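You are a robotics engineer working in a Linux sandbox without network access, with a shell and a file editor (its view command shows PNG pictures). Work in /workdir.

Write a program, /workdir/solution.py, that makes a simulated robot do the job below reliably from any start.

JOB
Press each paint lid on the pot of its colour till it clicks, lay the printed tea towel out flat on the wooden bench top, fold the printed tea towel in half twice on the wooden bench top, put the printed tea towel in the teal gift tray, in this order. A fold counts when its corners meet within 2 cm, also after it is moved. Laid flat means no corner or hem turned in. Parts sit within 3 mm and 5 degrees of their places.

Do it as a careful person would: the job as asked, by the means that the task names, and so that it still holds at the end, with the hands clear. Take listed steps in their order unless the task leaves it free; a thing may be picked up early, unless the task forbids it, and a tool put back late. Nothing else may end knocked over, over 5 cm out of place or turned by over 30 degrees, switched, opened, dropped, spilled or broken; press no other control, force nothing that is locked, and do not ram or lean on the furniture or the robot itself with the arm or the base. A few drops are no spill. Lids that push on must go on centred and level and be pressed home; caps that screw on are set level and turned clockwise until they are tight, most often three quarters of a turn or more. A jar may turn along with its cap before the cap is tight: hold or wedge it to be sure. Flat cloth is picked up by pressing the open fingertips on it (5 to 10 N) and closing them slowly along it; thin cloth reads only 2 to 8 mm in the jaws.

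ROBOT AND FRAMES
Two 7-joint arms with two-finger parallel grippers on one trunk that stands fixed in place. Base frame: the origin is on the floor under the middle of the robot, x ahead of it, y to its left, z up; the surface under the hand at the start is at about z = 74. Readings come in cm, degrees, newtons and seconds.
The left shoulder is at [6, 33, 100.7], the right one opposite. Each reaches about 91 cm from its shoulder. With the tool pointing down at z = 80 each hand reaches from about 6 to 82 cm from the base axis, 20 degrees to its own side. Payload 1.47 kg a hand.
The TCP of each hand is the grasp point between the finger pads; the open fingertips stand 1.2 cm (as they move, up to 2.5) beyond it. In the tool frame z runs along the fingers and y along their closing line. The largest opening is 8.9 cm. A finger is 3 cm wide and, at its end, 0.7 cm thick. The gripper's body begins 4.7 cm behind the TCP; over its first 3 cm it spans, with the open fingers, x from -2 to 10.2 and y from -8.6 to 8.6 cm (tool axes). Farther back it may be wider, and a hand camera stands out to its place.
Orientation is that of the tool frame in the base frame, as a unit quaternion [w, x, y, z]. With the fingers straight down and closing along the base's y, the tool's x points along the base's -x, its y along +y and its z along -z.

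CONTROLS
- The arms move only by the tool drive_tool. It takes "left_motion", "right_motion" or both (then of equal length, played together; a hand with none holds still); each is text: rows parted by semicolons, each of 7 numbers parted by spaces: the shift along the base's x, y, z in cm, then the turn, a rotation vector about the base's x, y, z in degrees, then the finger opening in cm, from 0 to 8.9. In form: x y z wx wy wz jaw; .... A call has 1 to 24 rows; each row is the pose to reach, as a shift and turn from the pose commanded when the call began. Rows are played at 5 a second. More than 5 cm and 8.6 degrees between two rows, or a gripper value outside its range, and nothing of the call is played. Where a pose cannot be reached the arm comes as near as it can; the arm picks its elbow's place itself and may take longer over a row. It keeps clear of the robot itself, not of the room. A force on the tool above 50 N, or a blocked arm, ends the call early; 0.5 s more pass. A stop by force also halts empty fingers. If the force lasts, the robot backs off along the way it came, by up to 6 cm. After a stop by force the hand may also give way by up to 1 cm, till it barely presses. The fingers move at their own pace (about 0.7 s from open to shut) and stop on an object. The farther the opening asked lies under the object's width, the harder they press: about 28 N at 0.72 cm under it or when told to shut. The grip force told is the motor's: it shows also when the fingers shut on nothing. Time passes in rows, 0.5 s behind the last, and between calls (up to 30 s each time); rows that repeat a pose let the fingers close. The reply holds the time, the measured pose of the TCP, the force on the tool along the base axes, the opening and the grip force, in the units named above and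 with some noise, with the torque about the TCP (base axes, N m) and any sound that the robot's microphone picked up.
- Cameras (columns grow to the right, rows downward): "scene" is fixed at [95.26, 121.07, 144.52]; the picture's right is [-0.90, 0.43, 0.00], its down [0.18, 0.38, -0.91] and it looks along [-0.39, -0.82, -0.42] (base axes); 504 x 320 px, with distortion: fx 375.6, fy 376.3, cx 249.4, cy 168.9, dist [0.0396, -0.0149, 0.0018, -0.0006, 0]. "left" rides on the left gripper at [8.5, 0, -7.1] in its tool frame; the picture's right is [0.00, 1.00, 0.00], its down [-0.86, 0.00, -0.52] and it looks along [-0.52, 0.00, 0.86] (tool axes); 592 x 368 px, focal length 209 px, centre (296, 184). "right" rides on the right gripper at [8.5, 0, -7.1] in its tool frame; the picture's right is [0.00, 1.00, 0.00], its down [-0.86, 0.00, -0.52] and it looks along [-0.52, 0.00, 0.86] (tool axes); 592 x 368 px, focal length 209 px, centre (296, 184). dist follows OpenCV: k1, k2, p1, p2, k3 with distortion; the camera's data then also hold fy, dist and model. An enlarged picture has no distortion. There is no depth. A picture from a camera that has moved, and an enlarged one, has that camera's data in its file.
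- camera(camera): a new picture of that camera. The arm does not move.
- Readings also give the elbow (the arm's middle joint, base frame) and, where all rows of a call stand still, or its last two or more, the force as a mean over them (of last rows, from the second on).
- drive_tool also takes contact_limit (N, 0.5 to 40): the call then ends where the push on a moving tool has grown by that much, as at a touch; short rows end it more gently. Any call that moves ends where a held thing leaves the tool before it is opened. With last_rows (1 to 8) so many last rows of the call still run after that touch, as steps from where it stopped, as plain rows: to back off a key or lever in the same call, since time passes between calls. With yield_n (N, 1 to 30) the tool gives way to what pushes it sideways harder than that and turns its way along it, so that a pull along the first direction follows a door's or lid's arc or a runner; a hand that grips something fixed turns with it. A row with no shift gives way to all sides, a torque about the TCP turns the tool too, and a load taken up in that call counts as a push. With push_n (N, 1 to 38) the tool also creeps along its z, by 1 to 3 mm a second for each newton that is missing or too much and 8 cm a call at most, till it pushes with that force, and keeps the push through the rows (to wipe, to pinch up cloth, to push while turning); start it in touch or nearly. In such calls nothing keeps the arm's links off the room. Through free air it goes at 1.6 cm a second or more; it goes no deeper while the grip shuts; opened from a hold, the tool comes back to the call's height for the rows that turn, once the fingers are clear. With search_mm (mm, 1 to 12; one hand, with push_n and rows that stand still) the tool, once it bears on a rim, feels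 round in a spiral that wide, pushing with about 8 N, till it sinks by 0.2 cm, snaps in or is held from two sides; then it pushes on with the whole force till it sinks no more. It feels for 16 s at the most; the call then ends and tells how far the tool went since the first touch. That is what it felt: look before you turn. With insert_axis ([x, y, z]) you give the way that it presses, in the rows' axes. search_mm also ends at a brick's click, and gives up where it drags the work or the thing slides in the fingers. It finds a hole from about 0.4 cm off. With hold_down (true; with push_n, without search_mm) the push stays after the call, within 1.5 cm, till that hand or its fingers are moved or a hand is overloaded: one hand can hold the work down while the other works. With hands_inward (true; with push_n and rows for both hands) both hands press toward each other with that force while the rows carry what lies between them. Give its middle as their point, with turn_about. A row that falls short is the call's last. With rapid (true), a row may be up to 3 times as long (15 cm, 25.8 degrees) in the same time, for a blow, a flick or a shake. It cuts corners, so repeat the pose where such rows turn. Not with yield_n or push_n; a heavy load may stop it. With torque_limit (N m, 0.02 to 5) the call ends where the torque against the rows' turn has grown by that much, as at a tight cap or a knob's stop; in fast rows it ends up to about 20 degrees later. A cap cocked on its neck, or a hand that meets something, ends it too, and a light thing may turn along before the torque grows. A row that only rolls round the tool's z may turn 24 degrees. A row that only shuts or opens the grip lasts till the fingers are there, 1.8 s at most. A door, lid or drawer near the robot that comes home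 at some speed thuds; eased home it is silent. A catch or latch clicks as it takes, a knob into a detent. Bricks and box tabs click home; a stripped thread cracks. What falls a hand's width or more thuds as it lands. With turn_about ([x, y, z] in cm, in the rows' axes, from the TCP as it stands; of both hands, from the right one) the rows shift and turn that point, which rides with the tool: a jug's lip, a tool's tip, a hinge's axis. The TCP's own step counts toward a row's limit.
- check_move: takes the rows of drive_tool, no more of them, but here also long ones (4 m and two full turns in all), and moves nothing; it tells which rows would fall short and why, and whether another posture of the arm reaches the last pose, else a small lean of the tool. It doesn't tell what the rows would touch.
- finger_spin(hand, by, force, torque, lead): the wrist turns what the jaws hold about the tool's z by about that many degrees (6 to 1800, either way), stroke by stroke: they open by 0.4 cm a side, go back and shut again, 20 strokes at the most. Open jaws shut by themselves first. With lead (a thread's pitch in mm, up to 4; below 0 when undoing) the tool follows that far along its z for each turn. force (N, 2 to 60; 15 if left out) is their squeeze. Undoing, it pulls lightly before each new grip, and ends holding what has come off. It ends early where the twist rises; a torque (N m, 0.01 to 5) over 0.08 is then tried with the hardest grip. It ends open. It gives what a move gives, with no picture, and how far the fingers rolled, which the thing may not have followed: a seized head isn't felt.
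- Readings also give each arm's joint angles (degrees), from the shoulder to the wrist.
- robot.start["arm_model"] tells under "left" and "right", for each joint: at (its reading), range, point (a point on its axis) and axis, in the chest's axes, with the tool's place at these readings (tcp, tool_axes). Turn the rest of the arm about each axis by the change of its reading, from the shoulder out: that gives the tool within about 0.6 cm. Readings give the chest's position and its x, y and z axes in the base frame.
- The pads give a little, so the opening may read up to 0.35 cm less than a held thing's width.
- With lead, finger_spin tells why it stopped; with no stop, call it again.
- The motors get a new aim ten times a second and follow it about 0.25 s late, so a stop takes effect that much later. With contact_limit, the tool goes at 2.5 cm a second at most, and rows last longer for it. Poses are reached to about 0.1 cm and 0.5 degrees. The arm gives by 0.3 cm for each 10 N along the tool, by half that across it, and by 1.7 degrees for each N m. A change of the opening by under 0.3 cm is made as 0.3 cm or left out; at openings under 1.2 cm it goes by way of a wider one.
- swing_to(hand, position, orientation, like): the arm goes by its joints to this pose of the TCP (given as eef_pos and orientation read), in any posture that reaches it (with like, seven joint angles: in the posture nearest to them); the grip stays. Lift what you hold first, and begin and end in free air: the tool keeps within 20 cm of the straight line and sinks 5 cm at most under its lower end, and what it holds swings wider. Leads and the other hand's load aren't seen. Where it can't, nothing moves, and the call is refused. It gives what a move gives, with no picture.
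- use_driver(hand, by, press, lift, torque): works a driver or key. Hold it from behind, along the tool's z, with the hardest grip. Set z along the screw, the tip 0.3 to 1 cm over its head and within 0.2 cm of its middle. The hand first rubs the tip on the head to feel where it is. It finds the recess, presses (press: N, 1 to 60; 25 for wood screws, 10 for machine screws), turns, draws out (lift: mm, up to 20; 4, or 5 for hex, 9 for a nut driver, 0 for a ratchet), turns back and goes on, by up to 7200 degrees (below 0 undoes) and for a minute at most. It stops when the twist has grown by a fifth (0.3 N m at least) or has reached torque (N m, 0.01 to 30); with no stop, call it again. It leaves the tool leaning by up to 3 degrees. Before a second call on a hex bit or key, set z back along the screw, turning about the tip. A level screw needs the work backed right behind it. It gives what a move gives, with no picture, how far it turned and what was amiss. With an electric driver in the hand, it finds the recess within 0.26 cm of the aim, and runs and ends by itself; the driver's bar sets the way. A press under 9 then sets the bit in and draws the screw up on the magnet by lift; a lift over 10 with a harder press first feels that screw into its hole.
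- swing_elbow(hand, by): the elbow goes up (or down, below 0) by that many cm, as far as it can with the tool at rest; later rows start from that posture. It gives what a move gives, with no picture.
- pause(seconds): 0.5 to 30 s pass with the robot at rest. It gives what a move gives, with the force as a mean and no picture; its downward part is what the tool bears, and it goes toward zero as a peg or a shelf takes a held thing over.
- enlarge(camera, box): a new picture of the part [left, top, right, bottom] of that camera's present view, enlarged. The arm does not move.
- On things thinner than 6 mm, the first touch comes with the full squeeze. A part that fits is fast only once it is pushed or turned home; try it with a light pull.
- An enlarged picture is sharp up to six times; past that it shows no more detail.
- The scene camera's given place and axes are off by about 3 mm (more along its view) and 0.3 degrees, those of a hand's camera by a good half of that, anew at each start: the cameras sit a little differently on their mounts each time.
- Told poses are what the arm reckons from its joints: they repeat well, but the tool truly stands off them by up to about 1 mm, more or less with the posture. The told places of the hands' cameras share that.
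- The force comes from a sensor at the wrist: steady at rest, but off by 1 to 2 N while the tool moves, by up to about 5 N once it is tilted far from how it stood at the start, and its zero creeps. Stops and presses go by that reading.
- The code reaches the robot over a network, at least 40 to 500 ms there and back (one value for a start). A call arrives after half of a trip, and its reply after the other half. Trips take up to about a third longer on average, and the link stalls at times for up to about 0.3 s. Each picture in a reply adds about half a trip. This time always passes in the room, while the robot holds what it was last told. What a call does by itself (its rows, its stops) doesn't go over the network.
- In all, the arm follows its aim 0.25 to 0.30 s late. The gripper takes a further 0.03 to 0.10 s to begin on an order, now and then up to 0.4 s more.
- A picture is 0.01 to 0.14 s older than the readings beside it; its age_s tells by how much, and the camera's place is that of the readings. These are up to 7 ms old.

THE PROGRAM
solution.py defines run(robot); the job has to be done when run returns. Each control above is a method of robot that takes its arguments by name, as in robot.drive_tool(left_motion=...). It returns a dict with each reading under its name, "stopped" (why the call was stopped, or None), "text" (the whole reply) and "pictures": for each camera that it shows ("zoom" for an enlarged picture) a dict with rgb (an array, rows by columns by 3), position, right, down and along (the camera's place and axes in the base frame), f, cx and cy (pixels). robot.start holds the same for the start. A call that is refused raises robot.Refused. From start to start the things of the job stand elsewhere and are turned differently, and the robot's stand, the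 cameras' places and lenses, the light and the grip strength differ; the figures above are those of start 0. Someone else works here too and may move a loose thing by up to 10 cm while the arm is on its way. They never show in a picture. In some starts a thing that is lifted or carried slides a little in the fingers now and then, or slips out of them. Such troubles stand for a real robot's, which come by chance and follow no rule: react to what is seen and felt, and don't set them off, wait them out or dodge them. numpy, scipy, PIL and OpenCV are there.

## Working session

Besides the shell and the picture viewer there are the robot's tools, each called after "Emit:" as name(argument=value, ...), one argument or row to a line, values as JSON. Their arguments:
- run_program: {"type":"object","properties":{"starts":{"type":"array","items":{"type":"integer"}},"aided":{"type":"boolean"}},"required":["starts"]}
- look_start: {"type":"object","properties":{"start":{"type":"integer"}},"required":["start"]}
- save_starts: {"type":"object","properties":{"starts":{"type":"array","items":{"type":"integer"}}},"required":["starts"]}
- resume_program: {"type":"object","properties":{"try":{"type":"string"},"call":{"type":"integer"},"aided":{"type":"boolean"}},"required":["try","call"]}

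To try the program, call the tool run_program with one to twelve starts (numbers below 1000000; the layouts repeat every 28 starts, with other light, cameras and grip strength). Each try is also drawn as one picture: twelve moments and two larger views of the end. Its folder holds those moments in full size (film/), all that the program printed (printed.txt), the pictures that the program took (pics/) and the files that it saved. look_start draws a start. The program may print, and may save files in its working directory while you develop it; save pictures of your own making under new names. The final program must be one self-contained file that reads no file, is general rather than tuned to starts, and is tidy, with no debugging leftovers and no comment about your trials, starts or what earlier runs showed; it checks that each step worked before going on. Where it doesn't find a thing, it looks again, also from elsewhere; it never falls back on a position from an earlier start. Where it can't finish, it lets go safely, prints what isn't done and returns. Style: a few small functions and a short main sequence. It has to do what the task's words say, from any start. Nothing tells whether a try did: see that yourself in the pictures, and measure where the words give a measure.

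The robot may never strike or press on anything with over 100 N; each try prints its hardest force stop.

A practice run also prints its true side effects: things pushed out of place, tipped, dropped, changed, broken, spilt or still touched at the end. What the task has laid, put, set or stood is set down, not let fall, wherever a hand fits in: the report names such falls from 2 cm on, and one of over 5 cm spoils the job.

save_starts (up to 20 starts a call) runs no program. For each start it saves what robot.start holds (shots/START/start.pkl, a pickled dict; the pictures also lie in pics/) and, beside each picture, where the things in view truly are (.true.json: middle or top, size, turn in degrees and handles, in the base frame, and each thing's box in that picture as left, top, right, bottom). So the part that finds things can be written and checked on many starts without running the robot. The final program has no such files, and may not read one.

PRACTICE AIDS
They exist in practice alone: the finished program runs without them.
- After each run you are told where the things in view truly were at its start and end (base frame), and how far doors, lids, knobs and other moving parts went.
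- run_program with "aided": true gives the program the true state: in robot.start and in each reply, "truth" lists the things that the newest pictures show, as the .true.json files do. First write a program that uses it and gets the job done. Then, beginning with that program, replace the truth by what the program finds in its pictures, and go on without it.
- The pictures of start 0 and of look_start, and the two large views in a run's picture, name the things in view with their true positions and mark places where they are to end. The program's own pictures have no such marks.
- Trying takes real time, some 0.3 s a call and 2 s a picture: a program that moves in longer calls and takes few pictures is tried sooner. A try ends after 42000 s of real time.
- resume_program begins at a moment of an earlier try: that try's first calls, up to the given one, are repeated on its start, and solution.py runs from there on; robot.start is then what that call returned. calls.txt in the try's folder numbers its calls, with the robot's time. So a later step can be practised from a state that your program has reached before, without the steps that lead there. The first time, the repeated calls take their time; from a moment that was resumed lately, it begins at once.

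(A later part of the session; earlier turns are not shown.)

Emit:
run_program(
  starts=[533,536,539,545,552,556,557,559,561,564,567,573],
  aided=true,
)

```text
start 533: the program ran to its end; ended at 632 s after 314 calls; force stops 0; side effects: none; picture: runs/042_start533/film.png
truly, at the start (base frame, cm): red paint lid middle [42.4, -52.3, 75.5], turned -168.0 degrees; yellow paint lid middle [56.9, -65.4, 74.6], turned -110.0 degrees; green paint lid middle [33.5, -46.1, 74.6], turned -35.0 degrees; blue paint lid middle [44.1, -61.1, 74.6], turned 162.0 degrees; orange paint lid middle [50.0, -47.0, 75.5], turned 10.0 degrees; black paint lid middle [43.1, -36.4, 74.6], turned -105.0 degrees; printed tea towel middle [77.2, 37.0, 76.0], its own corners [[81.7, 43.6, 74.1], [74.3, 42.7, 74.1], [78.6, 38.8, 74.8], [80.2, 42.9, 75.3]], 21% lying open; wooden bench top top [72.3, -12.8, 74.0], turned 90.0 degrees; towel tray top [44.8, 27.6, 74.4], turned -88.0 degrees; teal gift tray middle [44.8, 27.6, 75.7], turned -88.0 degrees; lid board middle [46.3, -49.8, 74.4], turned -90.0 degrees
truly, at the end (base frame, cm): red paint lid middle [42.4, -52.3, 75.5], turned -168.0 degrees; yellow paint lid middle [56.9, -65.4, 74.6], turned -110.0 degrees; green paint lid middle [33.5, -46.1, 74.6], turned -35.0 degrees; blue paint lid middle [44.1, -61.1, 74.6], turned 162.0 degrees; orange paint lid middle [50.0, -47.0, 75.5], turned 10.0 degrees; black paint lid middle [43.1, -36.4, 74.6], turned -105.0 degrees; printed tea towel middle [66.9, -12.9, 74.2], its own corners [[51.3, 12.7, 74.5], [83.5, 6.1, 76.5], [83.2, -36.7, 74.8], [48.8, -35.9, 74.1]], 92% lying open; wooden bench top top [72.3, -12.8, 74.0], turned 90.0 degrees;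 towel tray top [44.8, 27.6, 74.4], turned -88.0 degrees; teal gift tray middle [44.8, 27.6, 75.7], turned -88.0 degrees

start 536: the program ran to its end; ended at 808 s after 424 calls; force stops 0; side effects: none; picture: runs/042_start536/film.png
truly, at the start (base frame, cm): red paint lid middle [57.3, -68.1, 74.6], turned 81.0 degrees; yellow paint lid middle [45.7, -68.9, 74.6], turned -160.0 degrees; green paint lid middle [34.9, -58.0, 75.5], turned 90.0 degrees; blue paint lid middle [51.5, -39.7, 74.6], turned -115.0 degrees; orange paint lid middle [50.6, -51.9, 75.5], turned 167.0 degrees; black paint lid middle [41.9, -59.1, 75.5], turned -93.0 degrees; printed tea towel middle [67.7, 31.5, 76.0], its own corners [[72.5, 37.9, 74.1], [65.1, 37.4, 74.1], [69.1, 33.1, 74.7], [71.0, 37.3, 75.3]], 21% lying open; wooden bench top top [67.3, -17.8, 74.0], turned 90.0 degrees; towel tray top [40.8, 24.3, 74.4], turned -94.0 degrees; teal gift tray middle [40.8, 24.3, 75.7], turned -94.0 degrees; lid board middle [41.3, -54.8, 74.4], turned -90.0 degrees
truly, at the end (base frame, cm): red paint lid middle [57.3, -68.1, 74.6], turned 81.0 degrees; yellow paint lid middle [45.7, -68.9, 74.6], turned -160.0 degrees; green paint lid middle [34.9, -58.0, 75.5], turned 90.0 degrees; blue paint lid middle [51.5, -39.7, 74.6], turned -115.0 degrees; orange paint lid middle [50.6, -51.9, 75.5], turned 167.0 degrees; black paint lid middle [41.9, -59.1, 75.5], turned -93.0 degrees; printed tea towel middle [40.6, 24.0, 74.8], its own corners [[50.5, 35.2, 75.5], [49.4, 36.2, 74.5], [49.3, 34.9, 74.7], [48.6, 33.2, 76.4]], 27% lying open; wooden bench top top [67.3, -17.8, 74.0], turned 90.0 degrees; towel tray top [40.8, 24.3, 74.4], turned -94.0 degrees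; teal gift tray middle [40.8, 24.3, 75.7], turned -94.0 degrees

start 539: the program ran to its end; ended at 699 s after 430 calls; force stops 0; side effects: none; picture: runs/042_start539/film.png
truly, at the start (base frame, cm): red paint lid middle [56.6, -78.6, 74.6], turned 113.0 degrees; yellow paint lid middle [36.4, -53.1, 74.6], turned 44.0 degrees; green paint lid middle [43.4, -80.9, 74.6], turned 101.0 degrees; blue paint lid middle [45.4, -61.9, 75.5], turned 69.0 degrees; orange paint lid middle [35.4, -60.8, 75.5], turned 28.0 degrees; black paint lid middle [30.9, -71.1, 75.1], turned 18.0 degrees; printed tea towel middle [69.6, 17.8, 76.0], its own corners [[73.3, 24.9, 74.1], [66.0, 23.2, 74.1], [70.7, 19.8, 74.8], [71.8, 24.1, 75.3]], 21% lying open; wooden bench top top [67.3, -27.8, 74.0], turned 90.0 degrees; towel tray top [42.1, 11.2, 74.4], turned -91.0 degrees; teal gift tray middle [42.1, 11.2, 75.7], turned -91.0 degrees; lid board middle [41.3, -64.8, 74.4], turned -90.0 degrees
truly, at the end (base frame, cm): red paint lid middle [56.6, -78.6, 74.6], turned 113.0 degrees; yellow paint lid middle [36.4, -53.1, 74.6], turned 44.0 degrees; green paint lid middle [43.4, -80.9, 74.6], turned 101.0 degrees; blue paint lid middle [45.4, -61.9, 75.5], turned 69.0 degrees; orange paint lid middle [35.4, -60.8, 75.5], turned 28.0 degrees; black paint lid middle [30.9, -71.1, 75.1], turned 18.0 degrees; printed tea towel middle [45.6, -18.0, 74.6], its own corners [[59.6, -22.2, 76.6], [58.8, -21.9, 74.7], [59.0, -22.2, 74.1], [57.3, -20.2, 76.9]], 25% lying open; wooden bench top top [67.3, -27.8, 74.0], turned 90.0 degrees; towel tray top [42.1, 11.2, 74.4], turned -91.0 degrees

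start 545: the program ran to its end; ended at 676 s after 375 calls; force stops 0; side effects: none; picture: runs/042_start545/film.png
truly, at the start (base frame, cm): red paint lid middle [44.7, -54.8, 74.6], turned -45.0 degrees; yellow paint lid middle [22.2, -28.8, 74.6], turned -169.0 degrees; green paint lid middle [29.9, -46.0, 75.5], turned -41.0 degrees; blue paint lid middle [31.4, -27.4, 74.6], turned 94.0 degrees; orange paint lid middle [29.6, -53.0, 74.6], turned 85.0 degrees; black paint lid middle [32.6, -37.2, 75.5], turned -173.0 degrees; printed tea towel middle [63.6, 40.9, 76.0], its own corners [[66.8, 48.2, 74.1], [59.8, 46.1, 74.1], [64.6, 43.0, 74.8], [65.5, 47.3, 75.3]], 21% lying open; wooden bench top top [62.3, -2.8, 74.0], turned 90.0 degrees; towel tray top [36.1, 39.4, 74.4], turned -94.0 degrees; lid board middle [36.3, -39.8, 74.4], turned -90.0 degrees; paint set middle [55.3, -38.8, 76.1], turned -90.0 degrees; teal gift tray middle [36.1, 39.4, 75.7], turned -94.0 degrees
truly, at the end (base frame, cm): red paint lid middle [44.7, -54.8, 74.6], turned -45.0 degrees; yellow paint lid middle [22.2, -28.8, 74.6], turned -169.0 degrees; green paint lid middle [29.9, -46.0, 75.5], turned -41.0 degrees; blue paint lid middle [31.4, -27.4, 74.6], turned 94.0 degrees; orange paint lid middle [29.6, -53.0, 74.6], turned 85.0 degrees; black paint lid middle [32.6, -37.2, 75.5], turned -173.0 degrees; printed tea towel middle [59.7, 3.9, 74.7], its own corners [[31.6, -2.9, 75.5], [50.5, 11.5, 74.1], [68.5, 16.0, 75.2], [76.3, -14.9, 74.5]], 59% lying open; wooden bench top top [62.3, -2.8, 74.0], turned 90.0 degrees; towel tray top [36.1, 39.4, 74.4], turned -94.0 degrees

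start 552: the program ran to its end; ended at 783 s after 474 calls; force stops 0; side effects: none; picture: runs/042_start552/film.png
truly, at the start (base frame, cm): red paint lid middle [38.6, -46.7, 75.5], turned 157.0 degrees; yellow paint lid middle [27.2, -64.2, 74.6], turned 158.0 degrees; green paint lid middle [45.4, -44.8, 75.3], turned 11.0 degrees; blue paint lid middle [43.3, -54.0, 75.5], turned 9.0 degrees; orange paint lid middle [26.3, -47.2, 75.3], turned -168.0 degrees; black paint lid middle [23.5, -57.1, 74.6], turned -3.0 degrees; printed tea towel middle [62.5, 30.0, 76.0], its own corners [[67.8, 36.0, 74.1], [60.4, 36.1, 74.1], [64.1, 31.7, 74.8], [66.2, 35.6, 75.3]], 21% lying open; wooden bench top top [62.3, -12.8, 74.0], turned 90.0 degrees; towel tray top [34.6, 30.4, 74.4], turned -91.0 degrees; teal gift tray middle [34.6, 30.4, 75.7], turned -91.0 degrees; lid board middle [36.3, -49.8, 74.4], turned -90.0 degrees; paint set middle [55.3, -48.8, 76.1], turned -90.0 degrees
truly, at the end (base frame, cm): red paint lid middle [38.6, -46.7, 75.5], turned 157.0 degrees; yellow paint lid middle [27.2, -64.2, 74.6], turned 158.0 degrees; green paint lid middle [45.4, -44.8, 75.3], turned 11.0 degrees; blue paint lid middle [43.3, -54.0, 75.5], turned 9.0 degrees; orange paint lid middle [26.3, -47.2, 75.3], turned -168.0 degrees; black paint lid middle [23.5, -57.1, 74.6], turned -3.0 degrees; printed tea towel middle [33.9, 29.3, 74.8], its own corners [[41.8, 41.7, 74.5], [43.5, 40.8, 74.7], [43.0, 40.4, 74.5], [42.6, 39.2, 75.5]], 26% lying open; wooden bench top top [62.3, -12.8, 74.0], turned 90.0 degrees; towel tray top [34.6, 30.4, 74.4], turned -91.0 degrees

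start 556: the program ran to its end; ended at 616 s after 347 calls; force stops 0; side effects: none; picture: runs/042_start556/film.png
truly, at the start (base frame, cm): red paint lid middle [43.4, -45.1, 75.5], turned -151.0 degrees; yellow paint lid middle [27.1, -66.1, 74.6], turned 152.0 degrees; green paint lid middle [30.4, -48.8, 75.5], turned 130.0 degrees; blue paint lid middle [49.6, -63.5, 74.6], turned -60.0 degrees; orange paint lid middle [27.2, -42.2, 75.1], turned -1.0 degrees; black paint lid middle [36.3, -62.8, 74.6], turned -109.0 degrees; printed tea towel middle [63.2, 34.3, 76.0], its own corners [[67.9, 40.7, 74.1], [60.5, 40.2, 74.1], [64.6, 36.1, 74.8], [66.4, 40.2, 75.3]], 21% lying open; wooden bench top top [62.3, -12.8, 74.0], turned 90.0 degrees; towel tray top [35.1, 28.4, 74.4], turned -92.0 degrees; teal gift tray middle [35.1, 28.4, 75.7], turned -92.0 degrees; lid board middle [37.6, -48.7, 74.4], turned -86.0 degrees; paint set middle [55.3, -48.8, 76.1], turned -90.0 degrees
truly, at the end (base frame, cm): red paint lid middle [43.4, -45.1, 75.5], turned -151.0 degrees; yellow paint lid middle [27.1, -66.1, 74.6], turned 152.0 degrees; green paint lid middle [30.4, -48.8, 75.5], turned 130.0 degrees; blue paint lid middle [49.6, -63.5, 74.6], turned -60.0 degrees; orange paint lid middle [27.2, -42.2, 75.1], turned -1.0 degrees; black paint lid middle [36.3, -62.8, 74.6], turned -109.0 degrees; printed tea towel middle [45.2, 5.3, 75.6], its own corners [[62.6, 4.1, 75.6], [56.8, 5.3, 74.1], [27.1, -0.7, 76.1], [25.1, 0.3, 74.4]], 25% lying open; wooden bench top top [62.3, -12.8, 74.0], turned 90.0 degrees; towel tray top [35.1, 28.4, 74.4], turned -92.0 degrees

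start 557: the program ran to its end; ended at 814 s after 506 calls; force stops 0; side effects: none; picture: runs/042_start557/film.png
truly, at the start (base frame, cm): red paint lid middle [54.8, -43.3, 75.5], turned -3.0 degrees; yellow paint lid middle [40.5, -25.8, 74.6], turned -162.0 degrees; green paint lid middle [47.1, -43.0, 75.5], turned 147.0 degrees; blue paint lid middle [49.2, -54.5, 74.6], turned -170.0 degrees; orange paint lid middle [41.4, -56.8, 74.6], turned 84.0 degrees; black paint lid middle [40.8, -46.7, 75.3], turned 82.0 degrees; printed tea towel middle [76.2, 46.7, 76.0], its own corners [[81.1, 53.1, 74.1], [73.6, 52.7, 74.1], [77.7, 48.5, 74.8], [79.5, 52.5, 75.3]], 21% lying open; wooden bench top top [72.3, -2.8, 74.0], turned 90.0 degrees; towel tray top [44.9, 37.5, 74.4], turned -88.0 degrees; teal gift tray middle [44.9, 37.5, 75.7], turned -88.0 degrees; lid board middle [46.3, -39.8, 74.4], turned -90.0 degrees
truly, at the end (base frame, cm): red paint lid middle [54.8, -43.3, 75.5], turned -3.0 degrees; yellow paint lid middle [40.7, -26.0, 74.6], turned -165.0 degrees; green paint lid middle [47.1, -43.0, 75.5], turned 147.0 degrees; blue paint lid middle [49.2, -54.5, 74.6], turned -170.0 degrees; orange paint lid middle [41.4, -56.8, 74.6], turned 84.0 degrees; black paint lid middle [40.8, -46.7, 75.3], turned 82.0 degrees; printed tea towel middle [65.7, -9.4, 74.5], its own corners [[83.2, 13.3, 74.8], [49.8, 9.6, 76.7], [46.2, -22.6, 74.8], [68.9, -12.5, 74.1]], 72% lying open; wooden bench top top [72.3, -2.8, 74.0], turned 90.0 degrees; towel tray top [44.9, 37.5, 74.4], turned -88.0 degrees; teal gift tray middle [44.9, 37.5, 75.7], turned -88.0 degrees

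start 559: the program ran to its end; ended at 606 s after 310 calls; force stops 0; side effects: none; picture: runs/042_start559/film.png
truly, at the start (base frame, cm): red paint lid middle [34.8, -36.2, 74.6], turned -83.0 degrees; yellow paint lid middle [43.3, -57.4, 75.2], turned -153.0 degrees; green paint lid middle [36.7, -56.8, 75.1], turned 102.0 degrees; blue paint lid middle [52.8, -54.6, 75.5], turned 87.0 degrees; orange paint lid middle [52.1, -45.6, 75.5], turned 80.0 degrees; black paint lid middle [66.6, -63.4, 74.6], turned 56.0 degrees; printed tea towel middle [75.0, 35.4, 76.0], its own corners [[80.6, 41.1, 74.1], [73.2, 41.6, 74.1], [76.7, 36.9, 74.8], [79.0, 40.8, 75.2]], 21% lying open; wooden bench top top [72.3, -12.8, 74.0], turned 90.0 degrees; towel tray top [45.1, 26.6, 74.4], turned -93.0 degrees; paint set middle [65.3, -48.8, 76.1], turned -90.0 degrees; teal gift tray middle [45.1, 26.6, 75.7], turned -93.0 degrees; lid board middle [46.3, -49.8, 74.4], turned -90.0 degrees
truly, at the end (base frame, cm): red paint lid middle [34.6, -36.0, 74.6], turned -80.0 degrees; yellow paint lid middle [43.3, -57.4, 75.2], turned -153.0 degrees; green paint lid middle [36.7, -56.8, 75.1], turned 102.0 degrees; blue paint lid middle [52.8, -54.6, 75.5], turned 87.0 degrees; orange paint lid middle [52.1, -45.6, 75.5], turned 80.0 degrees; black paint lid middle [66.6, -63.4, 74.6], turned 56.0 degrees; printed tea towel middle [44.9, 25.6, 74.9], its own corners [[54.6, 37.2, 74.7], [54.9, 35.6, 74.7], [54.8, 35.3, 74.6], [52.8, 36.7, 76.5]], 26% lying open; wooden bench top top [72.3, -12.8, 74.0], turned 90.0 degrees; towel tray top [45.1, 26.6, 74.4], turned -93.0 degrees; teal gift tray middle [45.1, 26.6, 75.7], turned -93.0 degrees

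start 561: the program ran to its end; ended at 646 s after 338 calls; force stops 0; side effects: none; picture: runs/042_start561/film.png
truly, at the start (base frame, cm): red paint lid middle [42.4, -52.3, 75.5], turned -168.0 degrees; yellow paint lid middle [56.9, -65.4, 74.6], turned -110.0 degrees; green paint lid middle [33.5, -46.1, 74.6], turned -35.0 degrees; blue paint lid middle [44.1, -61.1, 74.6], turned 162.0 degrees; orange paint lid middle [50.0, -47.0, 75.5], turned 10.0 degrees; black paint lid middle [43.1, -36.4, 74.6], turned -105.0 degrees; printed tea towel middle [77.2, 37.0, 76.0], its own corners [[81.7, 43.6, 74.1], [74.3, 42.7, 74.1], [78.6, 38.8, 74.8], [80.2, 42.9, 75.3]], 21% lying open; wooden bench top top [72.3, -12.8, 74.0], turned 90.0 degrees; towel tray top [44.8, 27.6, 74.4], turned -88.0 degrees; lid board middle [46.3, -49.8, 74.4], turned -90.0 degrees; teal gift tray middle [44.8, 27.6, 75.7], turned -88.0 degrees; paint set middle [65.3, -48.8, 76.1], turned -90.0 degrees
truly, at the end (base frame, cm): red paint lid middle [42.4, -52.3, 75.5], turned -168.0 degrees; yellow paint lid middle [56.9, -65.4, 74.6], turned -110.0 degrees; green paint lid middle [33.5, -46.1, 74.6], turned -35.0 degrees; blue paint lid middle [44.1, -61.1, 74.6], turned 162.0 degrees; orange paint lid middle [50.0, -47.0, 75.5], turned 10.0 degrees; black paint lid middle [43.1, -36.4, 74.6], turned -105.0 degrees; printed tea towel middle [64.1, -10.5, 74.4], its own corners [[38.2, -26.1, 74.5], [45.3, -8.5, 75.4], [85.0, 6.7, 74.1], [82.5, -22.8, 74.1]], 74% lying open; wooden bench top top [72.3, -12.8, 74.0], turned 90.0 degrees; towel tray top [44.8, 27.6, 74.4], turned -88.0 degrees; teal gift tray middle [44.8, 27.6, 75.7], turned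 -88.0 degrees

start 564: the program ran to its end; ended at 625 s after 340 calls; force stops 0; side effects: none; picture: runs/042_start564/film.png
truly, at the start (base frame, cm): red paint lid middle [57.3, -68.1, 74.6], turned 81.0 degrees; yellow paint lid middle [45.7, -68.9, 74.6], turned -160.0 degrees; green paint lid middle [34.9, -58.0, 75.5], turned 90.0 degrees; blue paint lid middle [51.5, -39.7, 74.6], turned -115.0 degrees; orange paint lid middle [50.6, -51.9, 75.5], turned 167.0 degrees; black paint lid middle [41.9, -59.1, 75.5], turned -93.0 degrees; printed tea towel middle [67.7, 31.5, 76.0], its own corners [[72.5, 37.9, 74.1], [65.1, 37.4, 74.1], [69.1, 33.1, 74.7], [71.0, 37.3, 75.3]], 21% lying open; wooden bench top top [67.3, -17.8, 74.0], turned 90.0 degrees; towel tray top [40.8, 24.3, 74.4], turned -94.0 degrees; teal gift tray middle [40.8, 24.3, 75.7], turned -94.0 degrees; lid board middle [41.3, -54.8, 74.4], turned -90.0 degrees
truly, at the end (base frame, cm): red paint lid middle [57.3, -68.1, 74.6], turned 81.0 degrees; yellow paint lid middle [45.7, -68.9, 74.6], turned -160.0 degrees; green paint lid middle [34.9, -58.0, 75.5], turned 90.0 degrees; blue paint lid middle [51.8, -39.9, 74.6], turned -123.0 degrees; orange paint lid middle [50.6, -51.9, 75.5], turned 167.0 degrees; black paint lid middle [41.9, -59.1, 75.5], turned -93.0 degrees; printed tea towel middle [58.0, -10.5, 74.6], its own corners [[78.2, -30.4, 75.2], [80.4, -2.0, 74.1], [40.1, -1.7, 74.1], [31.3, -18.9, 74.9]], 73% lying open; wooden bench top top [67.3, -17.8, 74.0], turned 90.0 degrees; towel tray top [40.8, 24.3, 74.4], turned -94.0 degrees; teal gift tray middle [40.8, 24.3, 75.7], turned -94.0 degrees

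start 567: the program ran to its end; ended at 697 s after 375 calls; force stops 1, the hardest at 50 N; side effects: none; picture: runs/042_start567/film.png
truly, at the start (base frame, cm): red paint lid middle [56.6, -78.6, 74.6], turned 113.0 degrees; yellow paint lid middle [36.4, -53.1, 74.6], turned 44.0 degrees; green paint lid middle [43.4, -80.9, 74.6], turned 101.0 degrees; blue paint lid middle [45.4, -61.9, 75.5], turned 69.0 degrees; orange paint lid middle [35.4, -60.8, 75.5], turned 28.0 degrees; black paint lid middle [30.9, -71.1, 75.1], turned 18.0 degrees; printed tea towel middle [69.6, 17.8, 76.0], its own corners [[73.3, 24.9, 74.1], [66.0, 23.2, 74.1], [70.7, 19.8, 74.8], [71.8, 24.1, 75.3]], 21% lying open; wooden bench top top [67.3, -27.8, 74.0], turned 90.0 degrees; towel tray top [42.1, 11.2, 74.4], turned -91.0 degrees; teal gift tray middle [42.1, 11.2, 75.7], turned -91.0 degrees; lid board middle [41.3, -64.8, 74.4], turned -90.0 degrees
truly, at the end (base frame, cm): red paint lid middle [56.6, -78.6, 74.6], turned 113.0 degrees; yellow paint lid middle [36.4, -53.1, 74.6], turned 44.0 degrees; green paint lid middle [43.4, -80.9, 74.6], turned 101.0 degrees; blue paint lid middle [45.4, -61.9, 75.5], turned 69.0 degrees; orange paint lid middle [35.4, -60.8, 75.5], turned 28.0 degrees; black paint lid middle [30.9, -71.1, 75.1], turned 18.0 degrees; printed tea towel middle [62.9, -44.3, 76.3], its own corners [[61.0, -37.3, 74.4], [62.4, -44.3, 76.3], [47.4, -48.4, 76.6], [52.2, -42.7, 74.1]], 18% lying open; wooden bench top top [67.3, -27.8, 74.0], turned 90.0 degrees; towel tray top [42.1, 11.2, 74.4], turned -91.0 degrees

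start 573: the program ran to its end; ended at 652 s after 339 calls; force stops 0; side effects: none; picture: runs/042_start573/film.png
truly, at the start (base frame, cm): red paint lid middle [44.7, -54.8, 74.6], turned -45.0 degrees; yellow paint lid middle [22.2, -28.8, 74.6], turned -169.0 degrees; green paint lid middle [29.9, -46.0, 75.5], turned -41.0 degrees; blue paint lid middle [31.4, -27.4, 74.6], turned 94.0 degrees; orange paint lid middle [29.6, -53.0, 74.6], turned 85.0 degrees; black paint lid middle [32.6, -37.2, 75.5], turned -173.0 degrees; printed tea towel middle [63.6, 40.9, 76.0], its own corners [[66.8, 48.2, 74.1], [59.8, 46.1, 74.1], [64.6, 43.0, 74.8], [65.5, 47.3, 75.3]], 21% lying open; wooden bench top top [62.3, -2.8, 74.0], turned 90.0 degrees; towel tray top [36.1, 39.4, 74.4], turned -94.0 degrees; paint set middle [55.3, -38.8, 76.1], turned -90.0 degrees; lid board middle [36.3, -39.8, 74.4], turned -90.0 degrees; teal gift tray middle [36.1, 39.4, 75.7], turned -94.0 degrees
truly, at the end (base frame, cm): red paint lid middle [44.7, -54.8, 74.6], turned -45.0 degrees; yellow paint lid middle [22.2, -28.8, 74.6], turned -169.0 degrees; green paint lid middle [29.9, -46.0, 75.5], turned -41.0 degrees; blue paint lid middle [31.5, -27.3, 74.6], turned 93.0 degrees; black paint lid middle [32.6, -37.2, 75.5], turned -173.0 degrees; printed tea towel middle [51.3, -3.2, 74.2], its own corners [[74.9, 14.3, 74.1], [73.2, -19.8, 74.1], [26.9, -20.5, 74.1], [28.0, 13.3, 75.3]], 97% lying open; wooden bench top top [62.3, -2.8, 74.0], turned 90.0 degrees; towel tray top [36.1, 39.4, 74.4], turned -94.0 degrees
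```

```bash
cd /workdir; grep -h "^CHECK attempt 0" runs/042_start*/log.txt | tr '\n' ';'; echo; python tools/f3.py 042 - "CORNERS 0,JUDGE,INTRAY" | grep -v "flat[0-9]* z.*F1 R(4" | sed 's/flat[0-9]* z([^)]*)//' | cut -c1-150
```

```text
CHECK attempt 0 i1.9 L s2.8;CHECK attempt 0 i4.5 L s3.4;CHECK attempt 0 i1.9 U s3.4;CHECK attempt 0 i4.5 U s2.8;CHECK attempt 0 i1.9 L s3.4;CHECK attempt 0 i4.5 L s2.8;CHECK attempt 0 i1.9 U s2.8;CHECK attempt 0 i4.5 U s3.4;CHECK attempt 0 i1.9 L s2.8;CHECK attempt 0 i4.5 L s3.4;CHECK attempt 0 i1.9 U s3.4;CHECK attempt 0 i4.5 U s2.8;
== 533 [] 2691 s
     T0.23/0.23 F1 R(-0.1 -1.4) L( 0.1  1.0) z( 0.1  1.6  2.0  0.4)
    JUDGE  (-0.3 -0.2  0.1) (-0.3  1.1  0.1) ( 0.7  0.7  0.1) (-0.0 -1.6  1.7) xy 2.6 3d 3.1 T0.23/1.09
    INTRAY (-0.5  0.3  0.1) ( 0.8  0.6  0.3) ( 0.3  1.0  0.4) (-0.7 -1.9  1.3) xy 3.1 3d 3.2 F0.99/0.4 T0.36/1.06
    INTRAY (-0.5  0.1  0.1) ( 0.8  0.4  0.2) ( 0.2  0.9  0.2) (-0.6 -1.4  1.3) xy 2.4 3d 2.7
    CHECK attempt 1 i4.5 U s2.8
== 536 [] 3134 s
     T0.29/0.22 F1 R( 0.7 -0.5) L( 1.6  1.5) z( 1.1  0.7  2.1  1.0)
    SETBACK the edge is out of shape ['finish', 'fold_across', 'turn_over', 'take_edge']
    CHECK attempt 1 i1.9 U s3.4
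     T0.25/0.32 F1 R( 1.6 -0.2) L(-1.0  0.8) z( 0.5  2.2  1.7  0.1)
    JUDGE  ( 0.5 -0.9  0.1) ( 0.8 -0.2  0.2) ( 0.5  1.0  1.0) (-1.9  0.0  2.1) xy 2.7 3d 3.3 T0.4/0.25
    INTRAY ( 0.0  0.0  0.3) ( 1.1  0.0  0.4) ( 0.4  0.9  1.6) (-1.5 -1.0  2.1) xy 2.9 3d 3.3 F1.15/0.4 T0.43/0.36
    INTRAY ( 0.0 -0.1  0.3) ( 1.3 -0.0  0.1) ( 0.3  1.1  1.1) (-1.7 -0.8  2.0) xy 3.1 3d 3.6
    CHECK attempt 2 i4.5 L s3.4
== 539 [] 2908 s
     T0.24/0.24 F1 R( 0.1  1.4) L(-0.1  1.7) z( 0.3  1.6  4.1  1.2)
    JUDGE  (-1.0  1.5  0.1) (-0.2  0.1  0.2) ( 2.5 -1.0  0.2) (-1.2 -0.5  2.5) xy 4.2 3d 4.4 T0.32/0.24
    INTRAY (-1.3  1.2  0.1) (-0.3  0.2  0.1) ( 1.8  0.1  0.6) (-0.3 -1.4  1.2) xy 3.3 3d 3.3 T0.56/0.41
    INTRAY (-1.5  1.1  0.1) (-0.5  0.1  0.1) ( 1.6 -0.1  0.5) ( 0.2 -1.2  0.8) xy 3.3 3d 3.3
    CHECK attempt 1 i4.5 L s3.4
     T0.24/0.27 F1 R( 0.2  0.5) L(-1.2  0.7) z( 0.3  1.0  0.1  0.1)
    JUDGE  (-0.2 -0.0  0.1) (-0.3  0.1  0.3) ( 1.2  0.3  2.5) (-0.7 -0.3  3.1) xy 2.0 3d 3.1 T0.32/0.44
    F1.12/0.41 F1.04/0.36 F1.04/0.48 SETBACK the fingers did not get the whole edge ['finish', 'put_in_tray', 'take_edge']
    CHECK attempt 2 i1.9 U s3.4
== 545 [] 2805 s
     T0.27/0.27 F1 R( 1.3 -1.0) L( 0.1  0.9) z( 1.0  1.7  0.8  0.9)
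    JUDGE  ( 1.0  0.9  0.2) (-0.0  1.9  1.2) ( 0.4  2.1  2.1) (-1.2 -4.8  0.8) xy 7.1 3d 7.2 T0.34/0.27
    SETBACK gross fold 2 ['finish', 'GROSS2']
    CHECK attempt 1 i1.9 L s2.8
== 552 [] 3159 s
     T0.29/0.2 F1 R(-0.2 -0.1) L( 0.4  0.3) z( 0.1  0.2  1.6  0.8)
    JUDGE  (-0.5  0.9  0.1) (-0.4  1.0  0.2) ( 0.5  0.4  0.8) ( 0.3 -2.2  2.3) xy 3.3 3d 3.9 T0.32/1.12
    F1.12/0.48 F0.92/0.48 F1.24/1.2 SETBACK the fingers did not get the whole edge ['finish', 'put_in_tray', 'take_edge']
    CHECK attempt 1 i4.5 U s3.4
     T0.24/0.24 F1 R( 0.1 -1.5) L(-1.8  1.6) z( 0.6  0.3  1.2  0.1)
    JUDGE  ( 0.1 -0.7  0.4) ( 0.0  0.8  0.3) ( 1.3 -0.5  0.1) (-1.5  0.4  1.2) xy 2.9 3d 3.1 T0.36/1.08
    INTRAY (-0.1  0.6  0.1) ( 0.3  0.9  0.3) ( 1.1 -0.8  0.1) (-1.4 -0.6  1.0) xy 2.5 3d 2.7 F1.27/0.36 F1.32/0.4 T0.6/0.43
    INTRAY (-0.1  0.3  0.1) ( 0.3  0.8  0.3) ( 1.2 -0.9  0.1) (-1.3 -0.1  1.1) xy 2.6 3d 2.8
    CHECK attempt 2 i1.9 L s3.4
== 556 [] 2602 s
     T0.28/0.28 F1 R( 2.0 -0.1) L( 0.2  0.6) z( 0.1  2.1  1.7  1.7)
    JUDGE  ( 5.3  5.5  0.1) ( 4.2  5.7  1.8) ( 3.9  5.1  1.2) (-13.5 -16.3  1.0) xy 28.8 3d 28.8 T0.95/0.28
    SETBACK gross fold 2 ['finish', 'GROSS2']
    CHECK attempt 1 i1.9 U s2.8
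== 557 [] 3351 s
     T0.21/0.28 F1 R( 0.2  0.4) L(-1.8  1.6) z( 0.1  0.3  0.4  0.5)
    JUDGE  ( 1.2 -0.6  0.1) ( 0.9 -0.9  0.3) ( 0.3  1.1  0.6) (-2.5  0.4  0.7) xy 3.8 3d 3.9 T0.21/0.28
    INTRAY ( 0.6  0.3  0.1) ( 0.7 -0.3  0.1) (-0.0  0.8  0.8) (-1.2 -0.7  0.8) xy 2.1 3d 2.2 T0.32/0.28
    INTRAY ( 0.6  0.3  0.1) ( 0.7 -0.3  0.1) (-0.1  0.8  0.7) (-1.3 -0.8  0.8) xy 2.2 3d 2.3
    CHECK attempt 1 i4.5 L s2.8
     T0.28/0.21 F1 R( 0.3 -1.1) L( 1.4  0.6) z( 0.1  0.5  1.9  0.1)
    JUDGE  ( 0.0  0.4  0.1) (-0.5  1.4  0.7) ( 0.3 -0.1  2.0) ( 0.1 -1.8  2.3) xy 3.3 3d 3.6 T0.76/0.32
    INTRAY (-0.3  1.1  0.1) (-0.6  1.3  0.7) ( 0.0  0.1  1.8) ( 0.8 -2.4  2.2) xy 4.0 3d 4.2 F0.85/0.44 T0.44/0.44
    INTRAY (-0.4  0.9  0.1) (-0.8  1.0  0.5) ( 0.0  0.1  1.0) ( 1.2 -1.9  1.6) xy 3.5 3d 3.7
    CHECK attempt 2 i1.9 U s2.8
== 559 [] 2729 s
     T0.23/0.23 F1 R( 0.2 -0.7) L( 0.3  0.7) z( 0.2  0.2  2.1  0.1)
    JUDGE  (-0.5  0.3  0.1) (-0.2  0.8  0.1) ( 0.8  0.6  0.1) (-0.1 -1.7  2.8) xy 2.5 3d 3.7 T0.79/0.96
    INTRAY (-0.7  0.9  0.3) (-0.5  1.0  0.4) ( 1.1  0.6  0.5) ( 0.1 -2.3  2.2) xy 3.4 3d 3.8 F1.06/0.43 T0.43/0.69
    INTRAY (-0.9  0.5  0.2) (-0.6  0.6  0.3) ( 1.0  0.3  0.3) ( 0.5 -1.5  2.1) xy 2.4 3d 3.1
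    CHECK attempt 1 i1.9 L s3.4
== 561 [] 2794 s
     T0.25/0.29 F1 R( 1.3 -0.3) L( 0.3  0.7) z( 0.3  1.7  0.6  0.5)
    JUDGE  ( 4.6  6.0  0.1) ( 4.0  5.8  1.0) ( 5.0  5.2  1.6) (-13.7 -16.9  1.1) xy 29.3 3d 29.3 T1.08/0.36
    SETBACK gross fold 2 ['finish', 'GROSS2']
    CHECK attempt 1 i4.5 U s2.8
== 564 [] 2710 s
     T0.24/0.24 F1 R( 1.4 -0.5) L( 0.2  0.7) z( 0.1  2.2  1.6  1.4)
    JUDGE  ( 0.3  0.0  0.1) (-0.2  0.6  0.4) (-0.5  0.1  0.5) ( 0.5 -0.8  1.3) xy 1.6 3d 1.8 T0.84/0.35
    INTRAY (-0.4  1.3  0.1) (-0.6  0.1  1.2) ( 0.6 -0.2  0.5) ( 0.5 -1.2  0.7) xy 2.7 3d 2.7 F1.17/0.44 T0.55/0.48
    INTRAY (-0.6  1.1  0.1) (-0.8 -0.1  0.8) ( 0.6 -0.3  0.2) ( 0.9 -0.8  0.2) xy 2.4 3d 2.4
    CHECK attempt 1 i1.9 U s3.4
== 567 [] 2783 s
     T0.92/0.28 F1 R( 2.0 -0.6) L( 0.6  0.8) z( 0.8  1.4  1.6  1.2)
    JUDGE  ( 1.2  0.8  0.5) (-0.5  1.2  0.7) ( 1.2  0.9  0.6) (-2.0 -2.9  2.8) xy 5.0 3d 5.4 T0.32/0.32
    SETBACK gross fold 2 ['finish', 'GROSS2']
    CHECK attempt 1 i4.5 L s3.4
     T0.2/0.24 F1 R( 0.3  0.2) L(-0.1  0.5) z( 0.1  0.5  0.5  0.5)
    JUDGE  ( 4.4  4.8  0.1) ( 3.9  4.8  0.3) ( 5.6  3.4  1.2) (-13.9 -13.0  0.9) xy 25.5 3d 25.5 T1.04/0.4
    SETBACK gross fold 2 ['finish', 'GROSS2']
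    CHECK attempt 2 i1.9 U s3.4
== 573 [] 2843 s
     T0.21/0.23 F1 R( 0.9  0.1) L( 7.7  0.2) z( 0.1  0.9  2.2  0.9)
    SETBACK gross fold 1 ['fold_along', 'GROSS']
    CHECK attempt 1 i1.9 L s2.8
     Traceback (most recent call last):
```

```bash
cd /workdir
python tools/f3.py 030 - "LOOSE" | sed 's/flat[0-9]* z([^)]*)//g' | grep -v "F1 R" | cut -c1-170; grep -n "FOURFOLD_EDGE =" src_030/cloth.py src_034/cloth.py;  grep -A16 "^def put_in_tray" src_034/cloth.py | cut -c1-200
```

```text
== 225 [] 3005 s
    LOOSE  ( 0.8  0.6  0.1) ( 0.2  0.2  0.3) (-0.4  0.6  1.3) (-0.6 -1.5  1.1) xy 2.5 3d 2.7 T0.2/0.32
    LOOSE  (-0.1 -0.1  0.1) ( 0.1 -0.3  0.2) (-0.2 -0.6  1.3) ( 0.3  1.0  1.1) xy 1.7 3d 1.7 T0.4/0.44
== 228 [] 3428 s
    LOOSE  ( 1.1 -0.2  0.8) ( 0.7 -0.0  1.5) (-0.2  0.5  1.5) (-1.6 -0.3  0.9) xy 2.7 3d 2.7 T0.24/0.28
    LOOSE  (11.8  8.3  0.1) (-4.7 -2.9  1.0) (-3.9 -3.2  1.2) (-3.2 -2.3  0.9) xy 19.9 3d 20.0 T0.4/0.32
== 231 [] 3826 s
    SETBACK the edge is out of shape ['finish', 'fold_across', 'turn_over', 'take_edge']
== 237 [] 4101 s
    SETBACK a hand fell short ['finish', 'fold_across', 'turn_over', 'take_edge', 'close_on', 'stroke', 'carry']
== 244 [] 4820 s
    LOOSE  ( 0.4  0.5  0.1) ( 0.1  0.4  1.2) ( 0.4  0.2  1.6) (-1.0 -1.2  1.1) xy 2.2 3d 2.4 T0.24/0.29
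    T0.41/0.36 SETBACK a hand fell short ['finish', 'put_in_tray', 'carry']
== 248 [] 3700 s
    LOOSE  ( 1.2 -0.3  0.7) ( 1.1 -0.3  0.8) (-0.7  0.8  2.3) (-1.7 -0.3  2.2) xy 2.9 3d 3.3 T0.25/0.25
    T0.39/0.31 SETBACK a hand fell short ['finish', 'put_in_tray', 'carry']
== 249 [] 3590 s
    LOOSE  ( 0.3  0.6  0.5) (-0.0  0.3  1.0) ( 0.7  0.2  1.2) (-0.9 -1.1  1.0) xy 2.1 3d 2.1 T0.25/0.67
    LOOSE  ( 0.0  0.3  0.1) ( 0.3 -1.2  1.2) (-0.6 -0.2  1.1) ( 0.1  1.2  1.0) xy 2.4 3d 2.4 T0.36/0.28
== 251 [] 3579 s
    SETBACK a hand fell short ['finish', 'fold_across', 'turn_over', 'take_edge', 'close_on', 'stroke', 'carry']
== 256 [] 3335 s
    LOOSE  ( 2.4  0.2  0.1) ( 2.1 -0.1  1.6) (-3.7  0.8  3.1) (-0.9 -0.9  1.8) xy 6.1 3d 6.8 F0.11/0.4 T0.32/0.22
    F0.29/0.5 SETBACK the edge is out of shape ['finish', 'put_in_tray', 'take_edge']
== 272 [] 3097 s
    LOOSE  ( 0.5 -0.0  0.4) ( 0.7  0.5  1.6) (-0.2  0.4  2.0) (-1.1 -0.8  1.2) xy 2.2 3d 2.3 T0.24/0.63
    LOOSE  (-0.3  0.5  0.1) (-0.4  0.0  0.5) ( 0.3 -1.0  1.7) ( 0.3  0.4  1.2) xy 1.6 3d 2.3 T0.38/0.38
== 276 [] 4576 s
    LOOSE  (-0.1 -0.2  0.1) (-0.2 -0.4  1.0) ( 0.7  0.6  1.9) (-0.4 -0.1  1.2) xy 1.3 3d 2.1 T0.27/0.27
    LOOSE  ( 7.1  3.3  1.0) ( 7.4  3.7  0.1) (-7.2 -4.0  2.5) (-7.3 -3.2  2.6) xy 16.5 3d 16.7 F0.41/0.27 F0.51/0.32 T0.84/0.27
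== 279 [] 3911 s
    LOOSE  ( 0.2  0.1  0.2) ( 0.6  0.3  0.3) ( 0.8  0.3  1.8) (-1.7 -0.9  1.2) xy 2.8 3d 2.8 T0.24/0.29
    T0.45/0.29 SETBACK a hand fell short ['finish', 'put_in_tray', 'carry']
src_030/cloth.py:15:FOURFOLD_EDGE = Edge(180, -1, 4, Grip(90, 1.0, 4.0, 30), Grip(90, 0, 1.5, 45, True))
src_034/cloth.py:15:FOURFOLD_EDGE = Edge(180, -1, 4, Grip(90, 1.0, 4.0, 30), Grip(90, INSET, 2.6))
def put_in_tray(bot, bench, scene):
    """Lifts the folded towel by its open side, so that the corners are held together, and lays it in with its fold first."""
    hold, across, side = take_edge(bot, bench, scene, V["fourfold"]), bench.tray_way, V["side"]
    start, angle, out = hold.ends.mean(0) + 9 * Y, heading(way_of(hold.ends)) % 360, side * right_of(across)
    way = (0, 0.1, 11), (0.05, 0.25, 17), (0.2, 0.45, 21), (0.5, 0.7, 22), (1, 1, 22)
    carry(bot, *(hold.poses(start + (bench.tray - 9 * out - start) * gone, toward(angle + (90 - angle) * turned), 0, z) for gone, turned, z in way), step=3.5)
    bot.look("scene"); bot.look("left"); bot.look("right"); log("HUNG", TW())
    carry(bot, *(hold.poses(bench.tray - out * back, across, side * flat, z) for back, z, flat in ((9, 15.5, 0), (7, 12.5, 0), (0, 8, 0.4))), step=2)
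    lay_edge(bot, hold, bench.tray + 8.3 * out, across, side, 1.3, LET_FALL)


def let_go(bot, bench):
    """Lays down in the lane whatever the hands still hold, and lifts them clear."""
    for h in HANDS:
        bot.relax(h)
    holding = [h for h in HANDS if bot.jaw[h] == 0 and bot.width(h) > 0.08]
    if holding and max(bot.pose(h)[2] for h in holding) > TOP + 8:
```

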